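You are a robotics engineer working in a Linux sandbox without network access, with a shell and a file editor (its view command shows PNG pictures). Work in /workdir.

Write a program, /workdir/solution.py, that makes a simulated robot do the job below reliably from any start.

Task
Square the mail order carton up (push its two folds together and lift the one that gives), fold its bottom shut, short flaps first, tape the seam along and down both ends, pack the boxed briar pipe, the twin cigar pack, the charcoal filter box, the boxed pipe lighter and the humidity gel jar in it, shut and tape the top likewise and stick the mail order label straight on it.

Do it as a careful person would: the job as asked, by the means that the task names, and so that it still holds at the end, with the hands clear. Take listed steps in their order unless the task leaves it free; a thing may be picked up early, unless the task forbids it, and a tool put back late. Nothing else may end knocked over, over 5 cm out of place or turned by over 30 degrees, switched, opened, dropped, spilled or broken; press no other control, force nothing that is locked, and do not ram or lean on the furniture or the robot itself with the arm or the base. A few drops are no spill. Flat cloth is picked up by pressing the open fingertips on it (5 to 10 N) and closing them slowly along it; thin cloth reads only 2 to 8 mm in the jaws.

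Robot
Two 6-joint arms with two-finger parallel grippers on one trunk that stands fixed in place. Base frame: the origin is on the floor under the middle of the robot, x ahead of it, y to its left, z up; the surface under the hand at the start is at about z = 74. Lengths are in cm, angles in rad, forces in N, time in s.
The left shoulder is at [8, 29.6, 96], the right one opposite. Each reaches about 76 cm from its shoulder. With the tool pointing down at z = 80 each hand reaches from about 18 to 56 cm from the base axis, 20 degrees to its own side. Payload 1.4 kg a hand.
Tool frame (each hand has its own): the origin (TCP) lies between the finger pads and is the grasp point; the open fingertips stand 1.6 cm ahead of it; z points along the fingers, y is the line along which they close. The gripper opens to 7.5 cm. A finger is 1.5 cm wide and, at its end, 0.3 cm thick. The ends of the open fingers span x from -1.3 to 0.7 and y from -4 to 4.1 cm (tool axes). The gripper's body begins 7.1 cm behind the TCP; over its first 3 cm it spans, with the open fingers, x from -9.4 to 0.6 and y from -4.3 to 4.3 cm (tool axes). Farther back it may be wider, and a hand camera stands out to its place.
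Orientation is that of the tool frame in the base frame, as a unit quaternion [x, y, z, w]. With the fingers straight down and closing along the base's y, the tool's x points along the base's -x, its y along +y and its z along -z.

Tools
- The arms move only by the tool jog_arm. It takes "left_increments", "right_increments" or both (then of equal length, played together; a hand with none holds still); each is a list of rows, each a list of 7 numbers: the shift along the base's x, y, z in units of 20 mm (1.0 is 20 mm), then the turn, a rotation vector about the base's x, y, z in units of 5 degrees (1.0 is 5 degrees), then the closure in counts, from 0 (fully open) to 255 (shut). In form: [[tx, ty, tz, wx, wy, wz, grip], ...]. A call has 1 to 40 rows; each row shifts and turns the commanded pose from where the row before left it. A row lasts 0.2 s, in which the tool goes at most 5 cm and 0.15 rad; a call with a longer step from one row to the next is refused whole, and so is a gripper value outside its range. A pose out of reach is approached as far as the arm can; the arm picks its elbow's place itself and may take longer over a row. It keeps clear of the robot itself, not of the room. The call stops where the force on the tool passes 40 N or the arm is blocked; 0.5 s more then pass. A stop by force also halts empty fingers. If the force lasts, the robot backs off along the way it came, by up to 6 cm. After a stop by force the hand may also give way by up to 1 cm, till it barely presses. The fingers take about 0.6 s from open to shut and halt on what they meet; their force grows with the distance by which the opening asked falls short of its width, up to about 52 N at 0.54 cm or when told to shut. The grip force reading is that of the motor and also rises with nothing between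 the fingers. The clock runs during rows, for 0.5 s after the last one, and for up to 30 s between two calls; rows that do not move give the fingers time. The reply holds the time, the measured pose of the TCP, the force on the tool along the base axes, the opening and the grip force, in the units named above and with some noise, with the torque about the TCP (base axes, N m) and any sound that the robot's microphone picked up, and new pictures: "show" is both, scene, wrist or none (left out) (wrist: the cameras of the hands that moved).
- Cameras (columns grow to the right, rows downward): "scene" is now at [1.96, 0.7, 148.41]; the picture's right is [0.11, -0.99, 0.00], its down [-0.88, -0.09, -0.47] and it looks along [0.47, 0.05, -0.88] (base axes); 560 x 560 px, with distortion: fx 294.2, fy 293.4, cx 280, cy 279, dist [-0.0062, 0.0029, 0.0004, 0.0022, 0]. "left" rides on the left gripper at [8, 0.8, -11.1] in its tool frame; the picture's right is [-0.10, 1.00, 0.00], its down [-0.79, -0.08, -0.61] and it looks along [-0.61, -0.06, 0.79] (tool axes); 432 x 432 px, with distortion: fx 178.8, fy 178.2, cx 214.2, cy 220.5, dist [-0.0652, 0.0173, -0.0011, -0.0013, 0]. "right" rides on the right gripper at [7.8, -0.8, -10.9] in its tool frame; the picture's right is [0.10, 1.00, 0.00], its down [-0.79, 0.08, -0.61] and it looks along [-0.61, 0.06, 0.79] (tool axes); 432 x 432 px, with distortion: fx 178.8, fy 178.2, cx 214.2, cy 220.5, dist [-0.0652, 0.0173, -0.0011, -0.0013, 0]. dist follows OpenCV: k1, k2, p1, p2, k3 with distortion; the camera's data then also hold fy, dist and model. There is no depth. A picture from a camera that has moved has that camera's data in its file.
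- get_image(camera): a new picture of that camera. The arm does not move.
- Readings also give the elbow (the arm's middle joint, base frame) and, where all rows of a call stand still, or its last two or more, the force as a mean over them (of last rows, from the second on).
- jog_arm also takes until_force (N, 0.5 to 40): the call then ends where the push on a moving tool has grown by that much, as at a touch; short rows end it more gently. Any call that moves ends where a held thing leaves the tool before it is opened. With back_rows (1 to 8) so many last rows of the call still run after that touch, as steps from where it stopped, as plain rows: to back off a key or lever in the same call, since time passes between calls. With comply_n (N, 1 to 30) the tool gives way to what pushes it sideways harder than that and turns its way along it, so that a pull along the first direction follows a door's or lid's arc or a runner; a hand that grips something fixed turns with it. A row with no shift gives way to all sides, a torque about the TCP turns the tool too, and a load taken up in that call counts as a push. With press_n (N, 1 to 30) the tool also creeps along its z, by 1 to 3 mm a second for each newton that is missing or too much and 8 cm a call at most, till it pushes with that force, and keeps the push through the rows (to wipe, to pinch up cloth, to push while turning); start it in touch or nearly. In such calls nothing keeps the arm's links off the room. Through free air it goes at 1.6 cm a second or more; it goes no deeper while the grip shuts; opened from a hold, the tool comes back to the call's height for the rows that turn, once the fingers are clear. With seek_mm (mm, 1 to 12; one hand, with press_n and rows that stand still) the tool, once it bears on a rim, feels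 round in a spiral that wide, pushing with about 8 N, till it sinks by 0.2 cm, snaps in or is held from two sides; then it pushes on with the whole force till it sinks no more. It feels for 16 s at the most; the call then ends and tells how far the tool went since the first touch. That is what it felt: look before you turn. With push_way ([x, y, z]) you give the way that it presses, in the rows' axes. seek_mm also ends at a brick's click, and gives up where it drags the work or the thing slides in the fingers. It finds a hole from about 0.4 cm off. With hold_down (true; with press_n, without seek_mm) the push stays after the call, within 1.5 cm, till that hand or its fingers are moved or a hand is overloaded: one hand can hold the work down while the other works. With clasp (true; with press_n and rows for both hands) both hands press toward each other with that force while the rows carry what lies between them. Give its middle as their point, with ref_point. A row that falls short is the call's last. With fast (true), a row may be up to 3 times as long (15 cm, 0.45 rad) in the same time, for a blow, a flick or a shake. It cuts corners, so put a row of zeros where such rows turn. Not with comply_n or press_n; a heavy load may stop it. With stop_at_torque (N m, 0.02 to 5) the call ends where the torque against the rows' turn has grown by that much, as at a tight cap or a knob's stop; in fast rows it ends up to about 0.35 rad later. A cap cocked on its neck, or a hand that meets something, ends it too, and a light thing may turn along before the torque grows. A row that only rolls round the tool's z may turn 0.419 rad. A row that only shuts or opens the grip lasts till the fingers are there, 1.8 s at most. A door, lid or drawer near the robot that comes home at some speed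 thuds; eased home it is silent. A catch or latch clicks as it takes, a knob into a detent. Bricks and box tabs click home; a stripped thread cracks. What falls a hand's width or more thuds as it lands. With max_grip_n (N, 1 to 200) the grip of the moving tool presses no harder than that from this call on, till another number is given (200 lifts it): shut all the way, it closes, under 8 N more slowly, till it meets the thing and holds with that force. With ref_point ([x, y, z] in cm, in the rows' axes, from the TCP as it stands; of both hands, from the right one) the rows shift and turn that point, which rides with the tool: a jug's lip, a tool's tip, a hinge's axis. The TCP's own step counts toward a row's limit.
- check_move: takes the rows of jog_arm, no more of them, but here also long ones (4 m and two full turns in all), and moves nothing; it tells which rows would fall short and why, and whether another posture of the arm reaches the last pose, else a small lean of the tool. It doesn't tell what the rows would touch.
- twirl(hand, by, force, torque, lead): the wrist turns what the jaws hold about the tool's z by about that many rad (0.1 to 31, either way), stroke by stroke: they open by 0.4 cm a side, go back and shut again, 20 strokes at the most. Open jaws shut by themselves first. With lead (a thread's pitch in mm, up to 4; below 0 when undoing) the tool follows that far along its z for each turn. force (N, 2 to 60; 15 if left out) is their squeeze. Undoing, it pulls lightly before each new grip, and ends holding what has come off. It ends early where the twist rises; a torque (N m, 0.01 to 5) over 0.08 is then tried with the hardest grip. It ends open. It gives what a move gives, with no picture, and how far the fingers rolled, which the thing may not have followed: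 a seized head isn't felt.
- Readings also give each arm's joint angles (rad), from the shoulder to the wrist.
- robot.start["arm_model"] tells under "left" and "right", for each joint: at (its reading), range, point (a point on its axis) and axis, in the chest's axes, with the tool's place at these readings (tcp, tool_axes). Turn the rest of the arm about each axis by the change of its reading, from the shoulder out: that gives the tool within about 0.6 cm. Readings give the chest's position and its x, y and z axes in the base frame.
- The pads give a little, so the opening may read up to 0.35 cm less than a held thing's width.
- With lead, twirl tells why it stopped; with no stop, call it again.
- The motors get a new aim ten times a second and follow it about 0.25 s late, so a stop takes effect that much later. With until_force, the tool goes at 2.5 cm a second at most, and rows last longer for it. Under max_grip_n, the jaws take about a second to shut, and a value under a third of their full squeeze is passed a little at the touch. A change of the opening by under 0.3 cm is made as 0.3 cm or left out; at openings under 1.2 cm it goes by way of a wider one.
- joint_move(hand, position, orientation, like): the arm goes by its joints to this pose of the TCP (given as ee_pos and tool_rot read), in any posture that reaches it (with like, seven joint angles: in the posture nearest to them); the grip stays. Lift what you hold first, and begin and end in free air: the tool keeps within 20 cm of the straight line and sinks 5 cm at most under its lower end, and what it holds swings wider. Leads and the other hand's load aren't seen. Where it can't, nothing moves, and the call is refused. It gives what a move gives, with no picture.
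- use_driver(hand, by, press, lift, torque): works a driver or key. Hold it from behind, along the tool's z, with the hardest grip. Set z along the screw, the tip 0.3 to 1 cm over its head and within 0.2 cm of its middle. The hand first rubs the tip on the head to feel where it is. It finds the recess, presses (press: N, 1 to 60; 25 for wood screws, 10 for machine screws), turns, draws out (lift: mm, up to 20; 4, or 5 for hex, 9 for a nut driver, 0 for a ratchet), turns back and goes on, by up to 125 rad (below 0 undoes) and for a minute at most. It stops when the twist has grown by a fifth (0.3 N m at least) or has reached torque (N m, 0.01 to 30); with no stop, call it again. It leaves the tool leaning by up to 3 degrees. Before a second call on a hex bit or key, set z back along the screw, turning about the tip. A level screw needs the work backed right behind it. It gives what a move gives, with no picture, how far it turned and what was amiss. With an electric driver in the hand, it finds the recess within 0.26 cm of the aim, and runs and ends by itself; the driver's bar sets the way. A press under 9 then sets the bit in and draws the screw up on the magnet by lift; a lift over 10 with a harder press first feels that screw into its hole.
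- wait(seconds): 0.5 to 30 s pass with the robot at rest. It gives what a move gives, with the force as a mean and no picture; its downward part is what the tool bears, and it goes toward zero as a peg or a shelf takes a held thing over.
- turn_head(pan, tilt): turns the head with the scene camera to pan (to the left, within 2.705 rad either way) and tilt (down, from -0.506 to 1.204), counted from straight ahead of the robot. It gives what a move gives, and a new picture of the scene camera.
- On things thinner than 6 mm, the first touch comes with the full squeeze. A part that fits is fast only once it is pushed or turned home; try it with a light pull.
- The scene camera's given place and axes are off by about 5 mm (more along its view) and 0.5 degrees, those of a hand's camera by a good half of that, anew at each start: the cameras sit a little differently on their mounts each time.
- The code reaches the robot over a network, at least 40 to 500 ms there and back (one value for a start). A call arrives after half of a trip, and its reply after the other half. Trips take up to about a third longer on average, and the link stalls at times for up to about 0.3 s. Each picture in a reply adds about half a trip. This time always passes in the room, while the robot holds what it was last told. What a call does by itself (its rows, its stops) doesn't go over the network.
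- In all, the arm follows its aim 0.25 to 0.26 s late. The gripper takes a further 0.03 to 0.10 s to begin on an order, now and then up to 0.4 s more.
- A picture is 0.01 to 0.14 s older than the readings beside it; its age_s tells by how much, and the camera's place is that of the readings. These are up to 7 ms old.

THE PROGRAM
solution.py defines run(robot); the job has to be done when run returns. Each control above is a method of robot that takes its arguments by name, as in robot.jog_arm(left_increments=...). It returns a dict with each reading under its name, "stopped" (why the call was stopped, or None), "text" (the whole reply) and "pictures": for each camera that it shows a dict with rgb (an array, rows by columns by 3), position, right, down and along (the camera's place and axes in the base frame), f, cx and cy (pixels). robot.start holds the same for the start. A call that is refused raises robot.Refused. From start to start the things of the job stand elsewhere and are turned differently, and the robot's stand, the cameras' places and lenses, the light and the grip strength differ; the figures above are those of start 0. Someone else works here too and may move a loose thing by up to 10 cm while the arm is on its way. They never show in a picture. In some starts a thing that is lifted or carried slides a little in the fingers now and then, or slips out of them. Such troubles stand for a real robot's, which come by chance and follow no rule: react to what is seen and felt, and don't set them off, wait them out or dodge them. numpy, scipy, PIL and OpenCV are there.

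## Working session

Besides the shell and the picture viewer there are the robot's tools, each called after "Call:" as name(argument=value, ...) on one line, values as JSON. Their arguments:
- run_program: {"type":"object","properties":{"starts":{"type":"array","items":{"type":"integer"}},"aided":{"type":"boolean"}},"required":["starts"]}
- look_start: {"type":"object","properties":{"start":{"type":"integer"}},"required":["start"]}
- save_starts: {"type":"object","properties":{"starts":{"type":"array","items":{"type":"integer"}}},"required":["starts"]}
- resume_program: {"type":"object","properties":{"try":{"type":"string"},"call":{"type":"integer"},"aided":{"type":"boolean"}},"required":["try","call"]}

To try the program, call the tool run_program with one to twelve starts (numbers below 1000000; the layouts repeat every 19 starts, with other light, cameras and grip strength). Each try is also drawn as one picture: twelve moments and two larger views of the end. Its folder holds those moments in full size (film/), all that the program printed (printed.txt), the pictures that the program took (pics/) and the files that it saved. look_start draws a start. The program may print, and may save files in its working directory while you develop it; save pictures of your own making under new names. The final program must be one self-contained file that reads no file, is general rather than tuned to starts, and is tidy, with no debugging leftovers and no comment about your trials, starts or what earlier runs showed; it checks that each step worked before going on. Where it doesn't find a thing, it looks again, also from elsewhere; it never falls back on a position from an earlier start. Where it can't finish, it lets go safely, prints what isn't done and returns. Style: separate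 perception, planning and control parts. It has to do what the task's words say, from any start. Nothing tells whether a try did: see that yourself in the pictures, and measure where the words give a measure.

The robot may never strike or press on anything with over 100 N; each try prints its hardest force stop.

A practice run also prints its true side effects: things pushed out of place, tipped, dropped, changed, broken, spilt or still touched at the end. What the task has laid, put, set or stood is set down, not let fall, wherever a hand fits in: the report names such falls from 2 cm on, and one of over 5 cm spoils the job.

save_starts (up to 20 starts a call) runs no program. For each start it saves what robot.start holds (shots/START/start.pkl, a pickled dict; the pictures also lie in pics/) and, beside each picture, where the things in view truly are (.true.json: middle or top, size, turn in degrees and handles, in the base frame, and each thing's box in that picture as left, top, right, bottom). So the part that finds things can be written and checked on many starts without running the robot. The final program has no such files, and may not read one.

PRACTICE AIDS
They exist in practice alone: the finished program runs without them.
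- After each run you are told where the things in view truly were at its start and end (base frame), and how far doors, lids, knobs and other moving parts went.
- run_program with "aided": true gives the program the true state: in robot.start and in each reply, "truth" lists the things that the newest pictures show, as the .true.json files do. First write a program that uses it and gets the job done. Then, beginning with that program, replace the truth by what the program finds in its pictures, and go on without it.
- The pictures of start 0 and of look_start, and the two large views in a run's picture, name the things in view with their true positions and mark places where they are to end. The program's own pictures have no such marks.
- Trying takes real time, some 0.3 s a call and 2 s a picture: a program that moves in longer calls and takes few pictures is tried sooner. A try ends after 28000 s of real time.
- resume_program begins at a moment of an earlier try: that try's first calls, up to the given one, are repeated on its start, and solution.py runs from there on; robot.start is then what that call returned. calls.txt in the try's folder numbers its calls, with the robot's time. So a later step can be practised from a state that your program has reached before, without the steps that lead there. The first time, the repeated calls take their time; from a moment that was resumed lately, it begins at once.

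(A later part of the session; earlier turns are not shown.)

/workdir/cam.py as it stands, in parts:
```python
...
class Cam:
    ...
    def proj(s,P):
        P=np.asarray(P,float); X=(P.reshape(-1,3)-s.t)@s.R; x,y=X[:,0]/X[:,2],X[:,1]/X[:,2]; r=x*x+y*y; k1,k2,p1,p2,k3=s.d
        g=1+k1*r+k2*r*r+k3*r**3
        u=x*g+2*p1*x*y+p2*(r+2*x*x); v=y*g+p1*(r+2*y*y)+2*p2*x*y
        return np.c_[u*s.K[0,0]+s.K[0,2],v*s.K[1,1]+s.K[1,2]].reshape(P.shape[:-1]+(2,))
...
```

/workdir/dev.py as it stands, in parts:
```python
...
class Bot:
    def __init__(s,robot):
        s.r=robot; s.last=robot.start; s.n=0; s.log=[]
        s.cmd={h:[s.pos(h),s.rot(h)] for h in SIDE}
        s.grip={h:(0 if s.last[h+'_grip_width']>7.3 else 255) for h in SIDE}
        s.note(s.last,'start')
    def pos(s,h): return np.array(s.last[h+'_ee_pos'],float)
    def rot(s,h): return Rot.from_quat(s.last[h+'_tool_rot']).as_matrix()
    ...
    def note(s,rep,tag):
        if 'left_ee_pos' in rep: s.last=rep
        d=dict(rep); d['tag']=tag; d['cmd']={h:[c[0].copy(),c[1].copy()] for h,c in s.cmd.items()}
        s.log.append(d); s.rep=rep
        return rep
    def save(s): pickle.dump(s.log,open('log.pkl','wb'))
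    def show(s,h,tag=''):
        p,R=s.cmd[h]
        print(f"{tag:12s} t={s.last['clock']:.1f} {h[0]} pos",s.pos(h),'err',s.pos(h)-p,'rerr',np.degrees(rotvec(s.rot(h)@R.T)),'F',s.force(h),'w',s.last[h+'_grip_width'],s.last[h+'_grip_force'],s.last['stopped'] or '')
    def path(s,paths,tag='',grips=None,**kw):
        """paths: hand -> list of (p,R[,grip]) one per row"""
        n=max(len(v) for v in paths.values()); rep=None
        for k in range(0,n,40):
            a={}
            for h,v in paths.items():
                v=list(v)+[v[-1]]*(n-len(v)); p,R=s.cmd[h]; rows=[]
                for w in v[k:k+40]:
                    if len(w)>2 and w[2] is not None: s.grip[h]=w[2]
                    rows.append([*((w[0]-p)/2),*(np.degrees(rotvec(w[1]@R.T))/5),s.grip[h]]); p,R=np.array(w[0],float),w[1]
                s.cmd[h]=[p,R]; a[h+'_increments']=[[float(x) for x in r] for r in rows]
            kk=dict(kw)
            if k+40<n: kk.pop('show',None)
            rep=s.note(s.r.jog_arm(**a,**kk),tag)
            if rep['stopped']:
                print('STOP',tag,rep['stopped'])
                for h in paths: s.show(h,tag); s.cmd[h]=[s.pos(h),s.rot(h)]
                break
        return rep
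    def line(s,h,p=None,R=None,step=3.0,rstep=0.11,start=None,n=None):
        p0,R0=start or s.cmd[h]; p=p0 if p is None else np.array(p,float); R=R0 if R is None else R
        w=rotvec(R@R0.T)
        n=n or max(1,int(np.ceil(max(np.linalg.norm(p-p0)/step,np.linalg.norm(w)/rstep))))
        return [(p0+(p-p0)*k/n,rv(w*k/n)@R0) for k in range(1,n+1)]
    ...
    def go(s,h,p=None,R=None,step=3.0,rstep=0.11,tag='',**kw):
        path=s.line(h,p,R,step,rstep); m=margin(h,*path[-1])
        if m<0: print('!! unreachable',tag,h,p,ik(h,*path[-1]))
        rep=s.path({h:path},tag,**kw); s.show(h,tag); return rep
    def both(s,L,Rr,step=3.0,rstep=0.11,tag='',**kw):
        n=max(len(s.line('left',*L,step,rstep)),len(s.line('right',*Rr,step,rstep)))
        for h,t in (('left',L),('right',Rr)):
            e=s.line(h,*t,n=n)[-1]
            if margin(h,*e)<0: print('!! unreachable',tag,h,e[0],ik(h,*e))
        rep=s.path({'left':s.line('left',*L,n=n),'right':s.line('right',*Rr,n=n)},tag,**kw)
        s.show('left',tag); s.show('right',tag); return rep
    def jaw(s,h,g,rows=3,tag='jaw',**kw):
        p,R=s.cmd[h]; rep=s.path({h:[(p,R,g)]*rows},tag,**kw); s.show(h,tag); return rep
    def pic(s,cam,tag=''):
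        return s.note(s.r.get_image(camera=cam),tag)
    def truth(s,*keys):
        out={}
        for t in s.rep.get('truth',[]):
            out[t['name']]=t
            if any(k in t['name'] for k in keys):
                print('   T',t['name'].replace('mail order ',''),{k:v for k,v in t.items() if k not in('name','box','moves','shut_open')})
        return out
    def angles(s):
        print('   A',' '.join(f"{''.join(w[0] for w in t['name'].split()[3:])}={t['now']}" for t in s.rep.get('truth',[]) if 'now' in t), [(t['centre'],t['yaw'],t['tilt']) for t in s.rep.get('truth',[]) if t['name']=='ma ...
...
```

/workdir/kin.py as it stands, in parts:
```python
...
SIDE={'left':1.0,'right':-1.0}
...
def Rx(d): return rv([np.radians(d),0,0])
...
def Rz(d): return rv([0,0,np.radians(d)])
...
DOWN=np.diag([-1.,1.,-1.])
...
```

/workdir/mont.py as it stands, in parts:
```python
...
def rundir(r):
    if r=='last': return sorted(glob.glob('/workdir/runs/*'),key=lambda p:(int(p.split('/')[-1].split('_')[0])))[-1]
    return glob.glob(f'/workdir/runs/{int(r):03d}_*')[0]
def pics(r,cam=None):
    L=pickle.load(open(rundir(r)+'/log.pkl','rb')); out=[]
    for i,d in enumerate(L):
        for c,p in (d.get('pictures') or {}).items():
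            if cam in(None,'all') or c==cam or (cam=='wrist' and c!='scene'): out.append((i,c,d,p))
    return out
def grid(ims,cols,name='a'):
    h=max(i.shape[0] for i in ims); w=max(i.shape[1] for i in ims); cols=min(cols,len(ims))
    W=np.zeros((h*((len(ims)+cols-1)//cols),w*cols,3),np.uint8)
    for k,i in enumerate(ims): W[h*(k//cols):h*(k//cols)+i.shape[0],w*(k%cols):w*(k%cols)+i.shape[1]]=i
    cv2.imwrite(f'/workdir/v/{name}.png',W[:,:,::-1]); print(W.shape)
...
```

View /workdir/v/a.png

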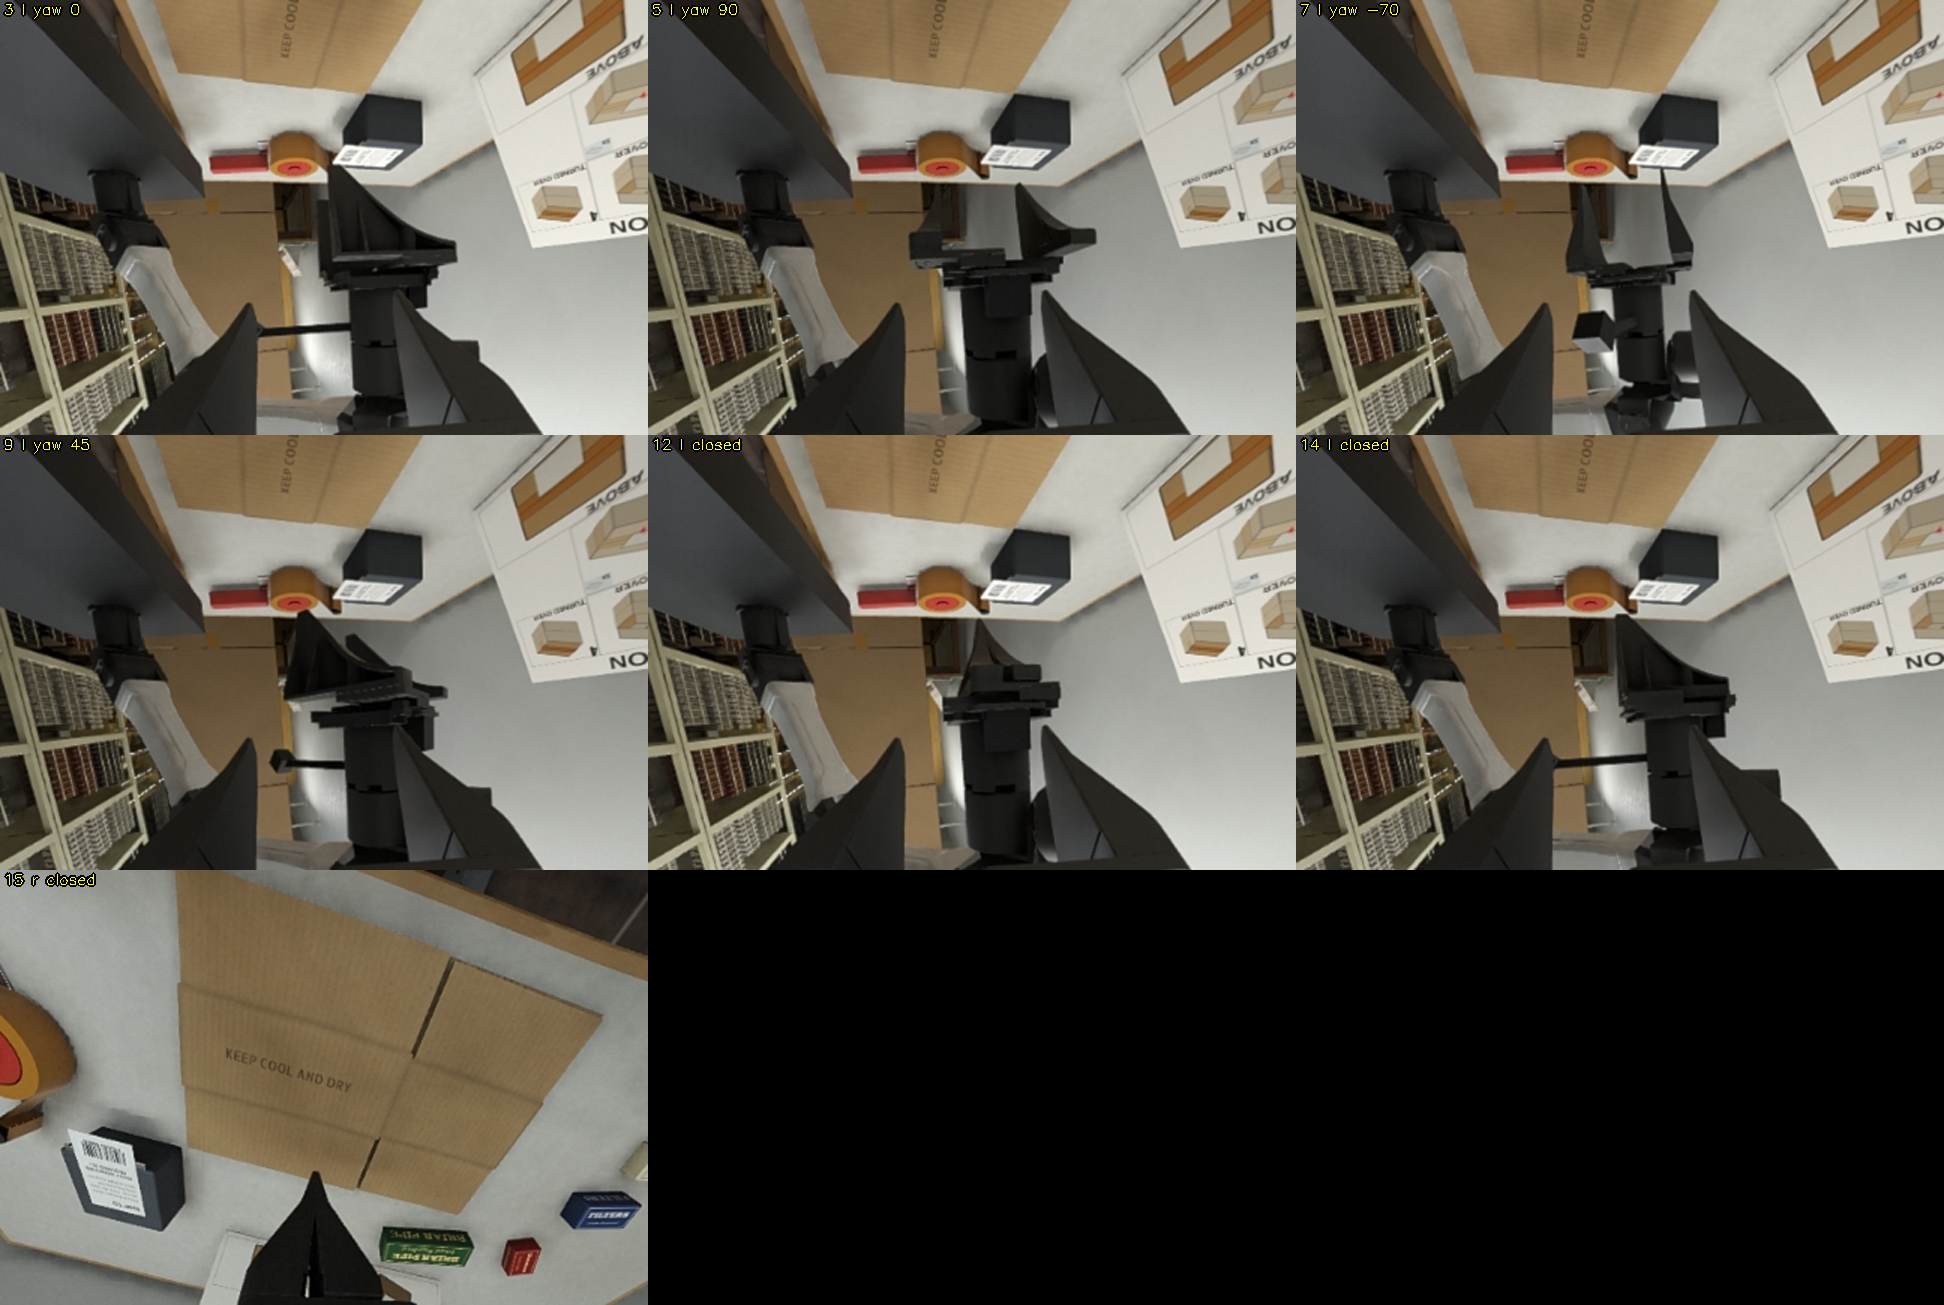

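```bash
cd /workdir; sed -i 's/d=dict(rep); d\[.tag.\]=tag/d={k:v for k,v in s.last.items() if k not in("pictures","truth")}; d.update(rep); d["tag"]=tag/' dev.py; python3 -c "
from mont import *; from cam import *
L=pickle.load(open(rundir(4)+'/log.pkl','rb')); print(L[3].keys(),L[3]['text'])
P=pics(4,'left'); ims=[]
def view(k,ax,off):
    i,_,d,p=P[k]; d=L[i-1]; c=Cam(p); t=np.array(d['right_ee_pos']); R=Rot.from_quat(d['right_tool_rot']).as_matrix()
    a=np.arange(-13,13,.05); z=np.arange(-22,4,.05); A,Z=np.meshgrid(a,z)
    X=np.stack([A,np.full_like(A,off),Z] if ax==0 else [np.full_like(A,off),A,Z],-1)@R.T+t
    uv=c.proj(X).astype(np.float32); im=cv2.remap(c.rgb,uv[...,0],uv[...,1],cv2.INTER_CUBIC); im=(255*(im/255.)**.5).astype(np.uint8)
    for g in range(-12,13,2):
        cv2.line(im,(int((g+13)/.05),0),(int((g+13)/.05),700),(255,0,0) if g==0 else (0,160,255),1)
    for g in range(-20,4,2): cv2.line(im,(0,int((g+22)/.05)),(700,int((g+22)/.05)),(255,0,0) if g==0 else (0,160,255),1)
    return im
grid([view(6,0,0.5),view(5,1,-1),view(3,1,0.5)],3,'b')
"
```

```text
dict_keys(['stopped', 'text', 'taken', 'truth', 'pictures', 'tag', 'cmd']) taken
(520, 1560, 3)
```

View /workdir/v/b.png

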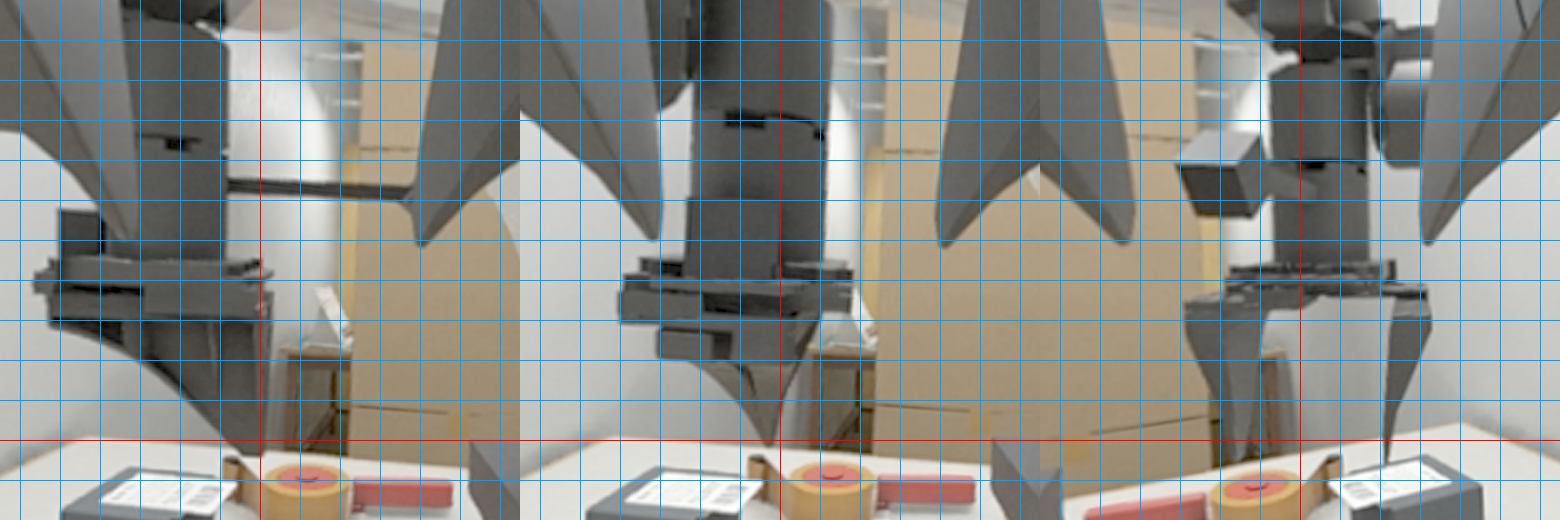

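```bash
cd /workdir
cat > solution.py <<'EOF'
import sys; sys.path.insert(0,'/workdir')
from dev import *
def run(robot):
    b=Bot(robot); T=b.truth()['mail order carton']
    c=np.array(T['centre']); c[2]=74; F=Rz(T['yaw']+90); u=F@[0,-1,0]; v=F@[1,0,0]; z=np.array([0,0,1.])
    def tcp(tip,R): return tip-1.6*R[:,2]
    RL=F@Rx(-45)@DOWN; RR=F@Rx(35)@DOWN
    b.grip={'left':255,'right':255}
    pl=c-14*u; pr=c+31.5*u
    b.both((tcp(pl+12*z,RL),RL),(tcp(pr+12*z,RR),RR),show='both'); b.angles()
    b.both((tcp(pl+2*z,RL),RL),(tcp(pr+2*z,RR),RR),step=2)
    zz={}
    for h,p,R in(('left',pl,RL),('right',pr,RR)):
        b.go(h,tcp(p-1.5*z,R),step=.2,until_force=6,tag='touch'); zz[h]=b.pos(h)[2]+1.6*R[2,2]-74; print(zz)
        b.go(h,tcp(p+(zz[h]+0.1)*z,R))
    b.pic('scene'); b.pic('left'); b.pic('right')
    b.both((tcp(c-12.5*u+(zz['left']+.1)*z,RL),RL),(tcp(c+29*u+(zz['right']+.1)*z,RR),RR),step=.3,tag='push',show='both'); b.angles()
    H=c+12.5*u+zz['right']*z
    def arc(a,r=15.8): a=np.radians(a); return tcp(H+r*(np.cos(a)*u+np.sin(a)*z),RR),RR
    a0=0
    for a1 in (10,30,60,90):
        b.path({'right':[arc(a) for a in np.arange(a0+2,a1+.1,2)]},f'arc{a1}',show='scene'); b.show('left'); b.show('right'); b.angles(); a0=a1
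    b.save()
EOF
```

```text
(no output)
```

Call:
run_program(starts=[9], aided=true)

```text
start 9: the program ran to its end; ended at 31 s after 14 calls; force stops 0; side effects: wc carton right is still touched; wc carton left is still touched; picture: runs/005_start9/film.png
truly, at the start (base frame, cm): mail order carton middle [37.0, 3.4, 74.2], turned -98.0 degrees; boxed briar pipe middle [58.5, 10.2, 75.9], turned -84.0 degrees; mail order carton inside top [32.6, 4.0, 82.8], turned -98.0 degrees; twin cigar pack middle [38.0, 39.1, 75.3], turned -84.0 degrees; charcoal filter box middle [46.7, 32.5, 75.7], turned 101.0 degrees; boxed pipe lighter middle [58.4, 27.5, 75.4], turned 21.0 degrees; humidity gel jar middle [27.9, 29.9, 75.9], turned -30.0 degrees; mail order label middle [48.9, -35.1, 81.5], turned -98.0 degrees; red tape gun middle [32.0, -47.0, 76.9], turned 2.0 degrees; label feeder middle [51.5, -35.4, 77.7], turned -98.0 degrees; mail order carton right wall middle [34.2, -17.4, 74.5], turned to 2.0 degrees (shut 90.0, open 0.0); mail order carton right bottom flap middle [25.2, -16.2, 74.5], turned to -0.0 degrees (shut 90.0, open 0.0); mail order carton back wall middle [34.7, -13.4, 75.2], turned to 178.0 degrees (shut 90.0, open 0.0); mail order carton back bottom flap middle [25.4, -12.1, 75.2], turned to 0.0 degrees (shut 90.0, open 0.0); mail order carton back top flap middle [44.0, -14.7, 75.2], turned to 0.0 degrees (shut 90.0, open 0.0)
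truly, at the end (base frame, cm): mail order carton middle [38.1, 8.0, 74.2], turned -102.0 degrees; boxed briar pipe middle [58.5, 10.2, 75.9], turned -84.0 degrees; mail order carton inside top [33.7, 8.8, 82.9], turned -102.0 degrees; twin cigar pack middle [38.0, 39.1, 75.3], turned -84.0 degrees; charcoal filter box middle [46.7, 32.5, 75.7], turned 101.0 degrees; boxed pipe lighter middle [58.4, 27.5, 75.4], turned 21.0 degrees; humidity gel jar middle [27.9, 29.9, 75.9], turned -30.0 degrees; mail order label middle [48.9, -35.1, 81.5], turned -98.0 degrees; mail order carton left wall middle [39.9, 16.7, 82.2], turned to 64.0 degrees (shut 90.0, open 0.0); mail order carton right wall middle [34.8, -8.1, 81.9], turned to 64.0 degrees (shut 90.0, open 0.0); mail order carton left top flap middle [48.7, 14.9, 82.2], turned to 0.0 degrees (shut 90.0, open 0.0); mail order carton right bottom flap middle [26.0, -6.3, 81.9], turned to -0.0 degrees (shut 90.0, open 0.0); mail order carton left bottom flap middle [31.1, 18.5, 82.2], turned to 0.0 degrees (shut 90.0, open 0.0); mail order carton right top flap middle [43.6, -9.9, 81.9], turned to -0.0 degrees (shut 90.0, open 0.0); mail order carton back wall middle [36.6, 0.6, 89.9], turned to 116.0 degrees (shut 90.0, open 0.0); mail order carton back bottom flap middle [27.4, 2.5, 89.9], turned to 0.0 degrees (shut 90.0, open 0.0)
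truly, parts that move: mail order carton right wall turns from 90 (shut) to 0 (open) degrees: 2 at the start, 2 to 64 on the way, 64 at the end; mail order carton right bottom flap turns from 90 (shut) to 0 (open) degrees: -0 at the start, -0 to -0 on the way, -0 at the end; mail order carton back wall turns from 90 (shut) to 0 (open) degrees: 178 at the start, 116 to 178 on the way, 116 at the end; mail order carton back bottom flap turns from 90 (shut) to 0 (open) degrees: 0 at the start, 0 to 0 on the way, 0 at the end; mail order carton back top flap turns from 90 (shut) to 0 (open) degrees: 0 at the start, 0 to 0 on the way, 0 at the end; mail order carton left wall turns from 90 (shut) to 0 (open) degrees: 2 at the start, 2 to 64 on the way, 64 at the end; mail order carton right top flap turns from 90 (shut) to 0 (open) degrees: -0 at the start, -0 to -0 on the way, -0 at the end; mail order carton left top flap turns from 90 (shut) to 0 (open) degrees: 0 at the start, 0 to 0 on the way, 0 at the end
 err [ 0.46 -0.47  2.05] rerr [-0.88 -0.84 -0.22] F [ 0.3 -0.9  3.4] w 0.0 38.5 stopped in row 13 (right hand): the force on the tool changed by as much as was asked; the commanded pose now lies on the row's line, as far along as the tool got
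touch        t=14.2 r pos [ 32.95 -29.17  75.86] err [0. 0. 0.] rerr [0. 0. 0.] F [ 0.3 -0.9  3.4] w 0.0 38.5 stopped in row 13 (right hand): the force on the tool changed by as much as was asked; the commanded pose now lies on the row's line, as far along as the tool got
{'left': np.float64(-0.11137084989847779), 'right': np.float64(0.5493567291376138)}
             t=15.1 r pos [ 32.83 -28.94  75.89] err [ 0.34 -0.24 -0.07] rerr [-0.42 -0.77 -0.13] F [ 2.4 -2.9  0.1] w 0.0 38.8 
push         t=18.7 l pos [39.32 17.61 75.03] err [ 0.42  0.71 -0.09] rerr [0.53 0.35 1.14] F [3.1 4.2 0.9] w 0.0 38.6 
push         t=18.7 r pos [ 32.69 -26.57  75.95] err [-0.15 -0.34 -0.01] rerr [-0.45  0.15 -0.38] F [-2.3  0.   1.7] w 0.0 38.7 
   A rw=2.0 lw=2.0 rbf=-0.0 bw=178.0 ltf=0.0 lbf=0.0 bbf=0.0 btf=0.0 [([37.0, 3.5, 74.2], -98.0, 0)]
             t=20.7 l pos [39.32 17.59 75.03] err [ 0.42  0.69 -0.09] rerr [0.53 0.35 1.14] F [2.4 3.8 1.4] w 0.0 38.4 
             t=20.7 r pos [ 32.53 -25.57  78.07] err [-0.44 -0.27 -0.53] rerr [-0.46  0.45  0.2 ] F [ 2.  -2.6 -4.4] w 0.0 39.2 
   A rw=2.0 lw=2.0 rbf=-0.0 ltf=0.0 lbf=0.0 bw=178.0 bbf=0.0 ftf=0.0 [([37.2, 4.4, 74.7], -98.0, 2)]
             t=23.5 l pos [39.32 17.6  75.03] err [ 0.42  0.7  -0.09] rerr [0.53 0.35 1.14] F [3.9 5.1 0.9] w 0.0 38.6 
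             t=23.5 r pos [ 32.55 -24.78  82.65] err [-0.68 -1.34 -1.11] rerr [-3.52  0.95  0.04] F [-0.5 -6.2 -1.5] w 0.0 38.8 
   A rw=2.0 lw=2.0 ltf=0.0 rbf=-0.0 lbf=0.0 bw=178.0 bbf=0.0 ftf=-0.0 [([37.2, 4.6, 76.1], -99.0, 9)]
             t=27.4 l pos [39.83 18.77 75.03] err [ 0.93  1.87 -0.09] rerr [ 2.65 -1.07  1.66] F [0.8 8.5 3.1] w 0.0 38.7 
             t=27.4 r pos [ 32.63 -21.77  87.41] err [-1.4  -4.06 -2.13] rerr [-10.93   2.92  -0.75] F [ -1.1 -13.7   1.3] w 0.0 38.3 
   A lw=2.0 rw=2.0 ltf=0.0 rbf=-0.0 lbf=0.0 bw=178.0 ftf=-0.0 bbf=0.0 [([37.6, 6.2, 77.4], -99.0, 15)]
             t=31.2 l pos [41.33 20.93 75.13] err [2.43 4.03 0.01] rerr [ 6.62 -4.07  2.9 ] F [ 2.7 16.4  8.8] w 0.0 38.9 
             t=31.2 r pos [ 31.87 -16.17  89.05] err [-3.26 -6.28 -2.61] rerr [-17.4    6.5   -1.89] F [-6.2 -9.   0.8] w 0.0 38.3 
   A lw=35.5 rw=35.5 ltf=0.0 lbf=0.0 rbf=-0.0 bw=144.5 bbf=0.0 btf=0.0 [([38.2, 8.4, 75.2], -103.0, 5)]
```

```bash
cd /workdir; python3 mont.py last all 4 1 130,130,560,480 3:
```

```text
(1728, 1728, 3)
```

View /workdir/v/a.png

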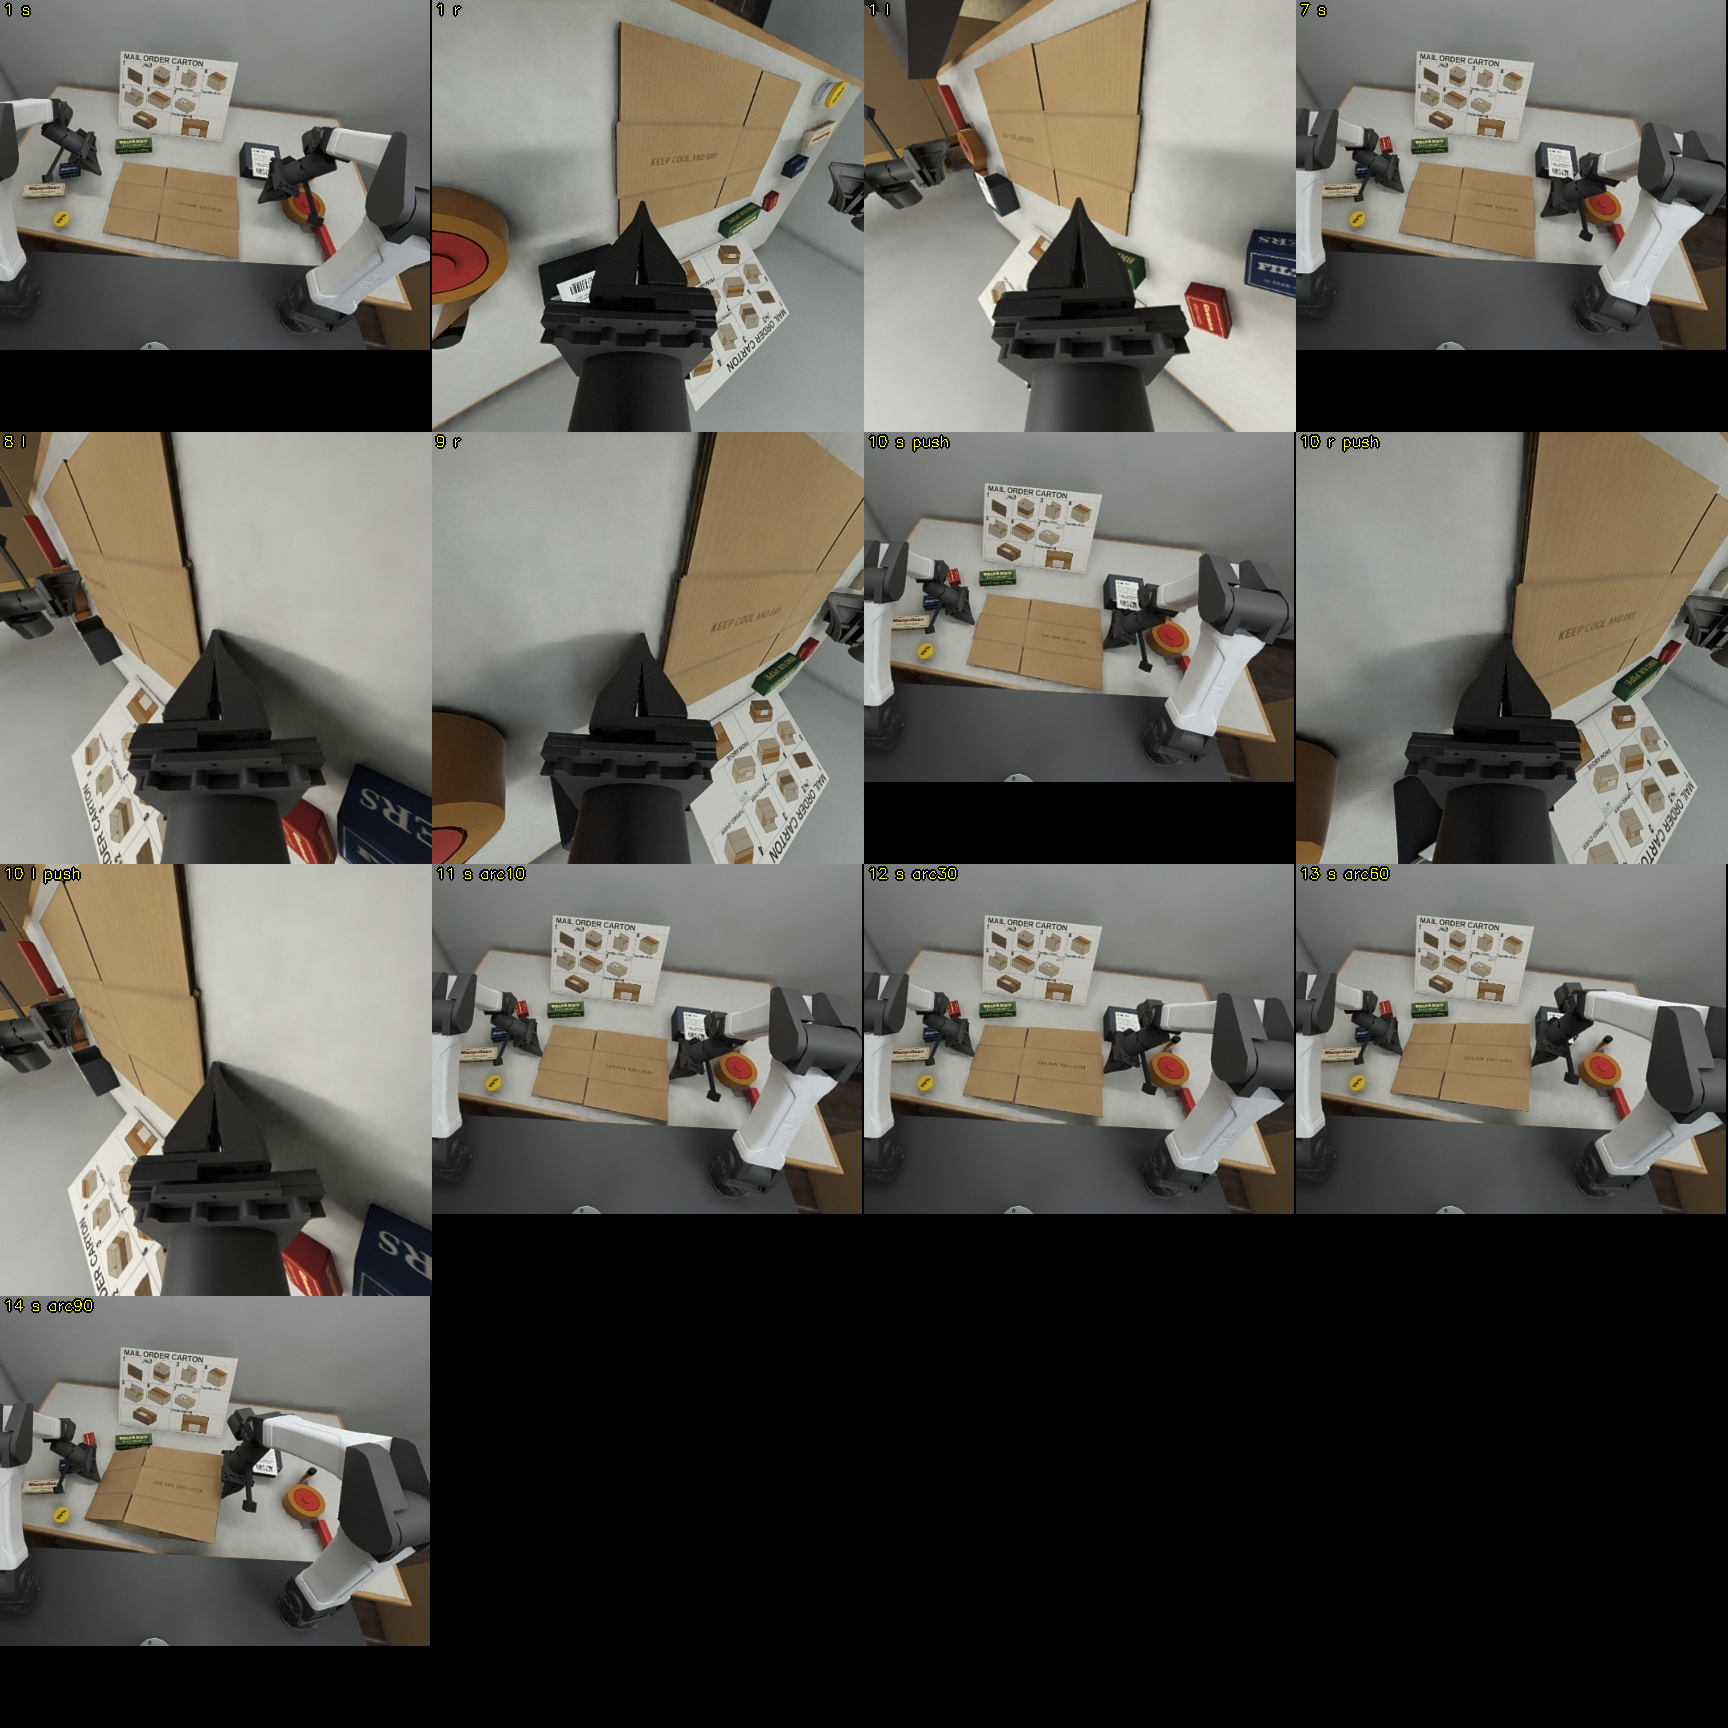

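```bash
cd /workdir; python3 - <<'EOF'
s=open('dev.py').read()
s=s.replace("""    def __init__(s,robot):""","""    def __init__(s,robot,resume=None):
        if resume:
            import glob
            L=pickle.load(open(glob.glob(f'/workdir/runs/{resume[0]:03d}_*')[0]+'/log.pkl','rb'))[:resume[1]+1]
            for d in L[:-1]: d.pop('pictures',None)
            s.r=robot; s.log=L; s.last=s.rep=L[-1]; s.cmd={h:list(c) for h,c in L[-1]['cmd'].items()}
            s.grip=dict(L[-1].get('grip') or {h:(0 if s.last[h+'_grip_width']>7.3 else 255) for h in SIDE}); s.first=L[0]; return
        s.first=robot.start""")
s=s.replace("""d["tag"]=tag;""","""d["tag"]=tag; d['grip']=dict(s.grip);""")
s=s.replace("""s.last['stopped'] or '')""","""(s.last['stopped'] or '')[:60])""")
s=s.replace("""print('STOP',tag,rep['stopped'])
                for h in paths: s.show(h,tag); s.cmd[h]=[s.pos(h),s.rot(h)]""","""print('STOP',tag,rep['stopped'][:150])
                for h in paths: s.cmd[h]=[s.pos(h),s.rot(h)]""")
s=s.replace("""print(f"{tag:12s} t=""","""print(f"#{len(s.log)-1} {tag:8s} t=""")
s+='''
Z=np.array([0,0,1.])
def tcp(tip,R): return tip-1.6*R[:,2]
'''
open('dev.py','w').write(s)
EOF
cat > solution.py <<'EOF'
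import sys; sys.path.insert(0,'/workdir')
from dev import *
def run(robot):
    b=Bot(robot,(5,14))
    c=np.array([37,3.4,74]); F=Rz(-8); u=F@[0,-1,0]; v=F@[1,0,0]; z=Z
    RL=F@Rx(-45)@DOWN; RR=F@Rx(35)@DOWN
    H=c+12.5*u+.5*z
    def arc(a,r=15.8): a=np.radians(a); return tcp(H+r*(np.cos(a)*u+np.sin(a)*z),RR),RR
    b.jaw('right',255,5,show='scene'); b.angles()
    b.go('left',b.cmd['left'][0]-2*u,step=.5); b.angles()
    a0=90
    for a1 in (100,110,120,110,100,90,80,60):
        b.path({'right':[arc(a) for a in np.linspace(a0,a1,6)[1:]]},f'arc{a1}',show='scene' if a1 in(120,90,60) else 'none'); b.show('left'); b.show('right'); b.angles(); a0=a1
    b.go('right',b.cmd['right'][0]+6*u+3*z); b.angles()
    for k in range(3):
        b.note(robot.wait(seconds=5),'wait'); b.angles()
    b.pic('scene'); b.pic('left')
    b.save()
EOF
cat > pr.sh <<'EOF'
#!/bin/bash
d=$(ls -d /workdir/runs/* | sort -V | tail -1); cat $d/printed.txt | cut -c1-${1:-220}
EOF
chmod +x pr.sh
```

```text
(no output)
```

Call:
resume_program(try="runs/005_start9", call=14, aided=true)

```text
start 9: the program ran to its end; ended at 68 s after 16 calls; force stops 0; side effects: wc carton left is still touched; picture: runs/006_start9/film.png
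truly, at the start (base frame, cm): mail order carton middle [37.0, 3.4, 74.2], turned -98.0 degrees; boxed briar pipe middle [58.5, 10.2, 75.9], turned -84.0 degrees; mail order carton inside top [32.6, 4.0, 82.8], turned -98.0 degrees; twin cigar pack middle [38.0, 39.1, 75.3], turned -84.0 degrees; charcoal filter box middle [46.7, 32.5, 75.7], turned 101.0 degrees; boxed pipe lighter middle [58.4, 27.5, 75.4], turned 21.0 degrees; humidity gel jar middle [27.9, 29.9, 75.9], turned -30.0 degrees; mail order label middle [48.9, -35.1, 81.5], turned -98.0 degrees; red tape gun middle [32.0, -47.0, 76.9], turned 2.0 degrees; label feeder middle [51.5, -35.4, 77.7], turned -98.0 degrees; mail order carton right wall middle [34.2, -17.4, 74.5], turned to 2.0 degrees (shut 90.0, open 0.0); mail order carton right bottom flap middle [25.2, -16.2, 74.5], turned to -0.0 degrees (shut 90.0, open 0.0); mail order carton back wall middle [34.7, -13.4, 75.2], turned to 178.0 degrees (shut 90.0, open 0.0); mail order carton back bottom flap middle [25.4, -12.1, 75.2], turned to 0.0 degrees (shut 90.0, open 0.0); mail order carton back top flap middle [44.0, -14.7, 75.2], turned to 0.0 degrees (shut 90.0, open 0.0)
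truly, at the end (base frame, cm): mail order carton middle [37.1, 6.0, 74.2], turned -99.0 degrees; boxed briar pipe middle [58.5, 10.2, 75.9], turned -84.0 degrees; mail order carton inside top [32.7, 6.7, 82.8], turned -99.0 degrees; twin cigar pack middle [38.0, 39.1, 75.3], turned -84.0 degrees; charcoal filter box middle [46.7, 32.5, 75.7], turned 101.0 degrees; boxed pipe lighter middle [58.4, 27.5, 75.4], turned 21.0 degrees; humidity gel jar middle [27.9, 29.9, 75.9], turned -30.0 degrees; mail order label middle [48.9, -35.1, 81.5], turned -98.0 degrees; mail order carton left wall middle [38.0, 12.2, 80.1], turned to 41.5 degrees (shut 90.0, open 0.0); mail order carton left top flap middle [46.9, 10.8, 80.1], turned to 0.5 degrees (shut 90.0, open 0.0); mail order carton left bottom flap middle [29.1, 13.5, 80.1], turned to 0.0 degrees (shut 90.0, open 0.0); mail order carton right wall middle [34.2, -12.8, 79.9], turned to 41.5 degrees (shut 90.0, open 0.0); mail order carton front bottom flap middle [27.8, 7.4, 74.2], turned to 0.3 degrees (shut 90.0, open 0.0); mail order carton back wall middle [35.1, -6.6, 85.8], turned to 138.5 degrees (shut 90.0, open 0.0); mail order carton right bottom flap middle [25.3, -11.4, 79.8], turned to -0.0 degrees (shut 90.0, open 0.0); mail order carton back top flap middle [44.4, -8.0, 85.8], turned to 0.0 degrees (shut 90.0, open 0.0)
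truly, parts that move: mail order carton right wall turns from 90 (shut) to 0 (open) degrees: 2 at the start, 2 to 110.8 on the way, 41.5 at the end; mail order carton right bottom flap turns from 90 (shut) to 0 (open) degrees: -0 at the start, -0 to -0 on the way, -0 at the end; mail order carton back wall turns from 90 (shut) to 0 (open) degrees: 178 at the start, 69.2 to 178 on the way, 138.5 at the end; mail order carton back bottom flap turns from 90 (shut) to 0 (open) degrees: 0 at the start, 0 to 0 on the way, 0 at the end; mail order carton back top flap turns from 90 (shut) to 0 (open) degrees: 0 at the start, 0 to 0 on the way, 0 at the end; mail order carton left wall turns from 90 (shut) to 0 (open) degrees: 2 at the start, 2 to 110.8 on the way, 41.5 at the end; mail order carton left top flap turns from 90 (shut) to 0 (open) degrees: 0 at the start, 0 to 0.5 on the way, 0.5 at the end; mail order carton left bottom flap turns from 90 (shut) to 0 (open) degrees: 0 at the start, 0 to 0 on the way, 0 at the end
=110.8 lw=110.8 rtf=-0.0 ltf=0.5 rbf=-0.0 lbf=0.0 bw=69.2 ftf=0.3 fbf=0.3 [([37.0, 6.0, 74.3], -99.0, 1)]
#20          t=41.8 l pos [39.77 19.24 75.04] err [ 0.59  0.36 -0.08] rerr [ 1.21 -1.74  0.12] F [-2.8  0.2  0.6] w 0.0 38.6 
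#20          t=41.8 r pos [35.85 -4.48 90.25] err [-0.03  0.06 -0.41] rerr [-0.94  0.4  -0.31] F [ 4.7  1.7 -0.4] w 0.0 38.1 
   A rw=103.6 lw=103.6 rtf=-0.0 ltf=0.5 rbf=-0.0 lbf=0.0 bw=76.4 ftf=0.3 btf=0.0 [([37.0, 6.0, 74.3], -99.0, 1)]
#21          t=43.6 l pos [39.77 19.25 75.04] err [ 0.59  0.37 -0.08] rerr [ 1.22 -1.63  0.07] F [-2.  -0.4  0.9] w 0.0 39.0 
#21          t=43.6 r pos [35.53 -7.15 90.83] err [ 0.02  0.02 -0.54] rerr [-1.15  0.49 -0.17] F [ 2.2  1.2 -1.4] w 0.0 38.3 
   A rw=92.2 lw=92.2 rtf=-0.0 ltf=0.5 rbf=-0.0 lbf=0.0 bw=87.8 ftf=0.3 btf=0.0 [([37.1, 6.0, 74.3], -99.0, 1)]
#22          t=45.3 l pos [39.74 19.25 75.05] err [ 0.56  0.37 -0.07] rerr [ 1.22 -1.63  0.07] F [-1.9 -1.1  1.4] w 0.0 39.2 
#22          t=45.3 r pos [35.14 -9.84 91.2 ] err [ 0.01  0.05 -0.41] rerr [-0.94  0.37 -0.2 ] F [2.1 1.  0.1] w 0.0 38.8 
   A rw=81.5 lw=81.5 ltf=0.5 rtf=-0.0 rbf=-0.0 lbf=0.0 bw=98.5 btf=0.0 ftf=0.3 [([37.1, 6.0, 74.3], -99.0, 0)]
#23          t=47.1 l pos [39.73 19.22 75.05] err [ 0.55  0.34 -0.07] rerr [ 1.23 -1.48  0.14] F [-2.8 -0.2  0. ] w 0.0 39.1 
#23          t=47.1 r pos [ 34.71 -12.54  91.02] err [-0.04  0.06 -0.35] rerr [-0.8   0.32 -0.1 ] F [ 2.3  1.  -0.9] w 0.0 38.5 
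   A lw=71.4 rw=71.4 ltf=0.5 rtf=-0.0 rbf=-0.0 lbf=0.0 bw=108.6 btf=0.0 ftf=0.3 [([37.1, 6.0, 74.2], -99.0, 0)]
#24          t=48.8 l pos [39.68 19.2  75.08] err [ 0.5   0.32 -0.04] rerr [ 1.14 -1.22  0.16] F [-1.9  0.3  0.8] w 0.0 38.5 
#24          t=48.8 r pos [ 33.94 -17.44  89.39] err [-0.09  0.27 -0.1 ] rerr [-0.6   0.06 -0.05] F [ 1.6  0.9 -0.2] w 0.0 39.3 
   A lw=53.6 rw=53.6 ltf=0.5 lbf=0.0 rbf=-0.0 bw=126.4 ftf=0.3 btf=0.0 bbf=0.0 [([37.1, 6.0, 74.2], -99.0, 0)]
#25          t=50.3 r pos [ 32.74 -23.35  92.01] err [-0.46  0.3  -0.48] rerr [-0.4   1.32  0.11] F [ 0.8  1.2 -3.1] w 0.0 38.6 
   A lw=41.6 ltf=0.5 lbf=0.0 rw=41.6 ftf=0.3 fbf=0.3 bw=138.4 rbf=-0.0 btf=0.0 [([37.1, 6.0, 74.2], -99.0, 0)]
   A lw=41.5 ltf=0.5 lbf=0.0 rw=41.5 ftf=0.3 fbf=0.3 bw=138.5 rbf=-0.0 btf=0.0 [([37.1, 6.0, 74.2], -99.0, 0)]
   A lw=41.5 ltf=0.5 lbf=0.0 rw=41.5 ftf=0.3 fbf=0.3 bw=138.5 rbf=-0.0 btf=0.0 [([37.1, 6.0, 74.2], -99.0, 0)]
   A lw=41.5 ltf=0.5 lbf=0.0 rw=41.5 ftf=0.3 fbf=0.3 bw=138.5 rbf=-0.0 btf=0.0 [([37.1, 6.0, 74.2], -99.0, 0)]
```

```bash
cd /workdir; ./pr.sh | grep -v '^#' ; python3 mont.py last scene 3 1.3 170,200,470,400 1:
```

```text
   A rw=75.2 lw=75.2 rbf=-0.0 ltf=0.0 rtf=-0.0 lbf=0.0 bw=104.8 bbf=0.0 ftf=0.3 [([37.5, 5.4, 74.8], -100.0, 2)]
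   A rw=73.1 lw=73.1 rbf=-0.0 ltf=0.0 rtf=-0.0 lbf=0.0 bw=106.9 bbf=0.0 ftf=0.3 [([37.2, 6.0, 74.9], -99.0, 3)]
   A rw=82.7 lw=82.7 rtf=-0.0 rbf=-0.0 ltf=0.0 lbf=0.0 bw=97.3 ftf=0.3 btf=0.0 [([37.1, 6.0, 75.4], -99.0, 5)]
   A rw=96.9 lw=96.9 rtf=-0.0 rbf=-0.0 ltf=0.0 lbf=0.0 bw=83.1 ftf=0.3 fbf=0.3 [([37.1, 6.0, 75.1], -99.0, 3)]
   A rw=110.8 lw=110.8 rtf=-0.0 ltf=0.5 rbf=-0.0 lbf=0.0 bw=69.2 ftf=0.3 fbf=0.3 [([37.0, 6.0, 74.3], -99.0, 1)]
   A rw=103.6 lw=103.6 rtf=-0.0 ltf=0.5 rbf=-0.0 lbf=0.0 bw=76.4 ftf=0.3 btf=0.0 [([37.0, 6.0, 74.3], -99.0, 1)]
   A rw=92.2 lw=92.2 rtf=-0.0 ltf=0.5 rbf=-0.0 lbf=0.0 bw=87.8 ftf=0.3 btf=0.0 [([37.1, 6.0, 74.3], -99.0, 1)]
   A rw=81.5 lw=81.5 ltf=0.5 rtf=-0.0 rbf=-0.0 lbf=0.0 bw=98.5 btf=0.0 ftf=0.3 [([37.1, 6.0, 74.3], -99.0, 0)]
   A lw=71.4 rw=71.4 ltf=0.5 rtf=-0.0 rbf=-0.0 lbf=0.0 bw=108.6 btf=0.0 ftf=0.3 [([37.1, 6.0, 74.2], -99.0, 0)]
   A lw=53.6 rw=53.6 ltf=0.5 lbf=0.0 rbf=-0.0 bw=126.4 ftf=0.3 btf=0.0 bbf=0.0 [([37.1, 6.0, 74.2], -99.0, 0)]
   A lw=41.6 ltf=0.5 lbf=0.0 rw=41.6 ftf=0.3 fbf=0.3 bw=138.4 rbf=-0.0 btf=0.0 [([37.1, 6.0, 74.2], -99.0, 0)]
   A lw=41.5 ltf=0.5 lbf=0.0 rw=41.5 ftf=0.3 fbf=0.3 bw=138.5 rbf=-0.0 btf=0.0 [([37.1, 6.0, 74.2], -99.0, 0)]
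   A lw=41.5 ltf=0.5 lbf=0.0 rw=41.5 ftf=0.3 fbf=0.3 bw=138.5 rbf=-0.0 btf=0.0 [([37.1, 6.0, 74.2], -99.0, 0)]
   A lw=41.5 ltf=0.5 lbf=0.0 rw=41.5 ftf=0.3 fbf=0.3 bw=138.5 rbf=-0.0 btf=0.0 [([37.1, 6.0, 74.2], -99.0, 0)]
(520, 1170, 3)
```

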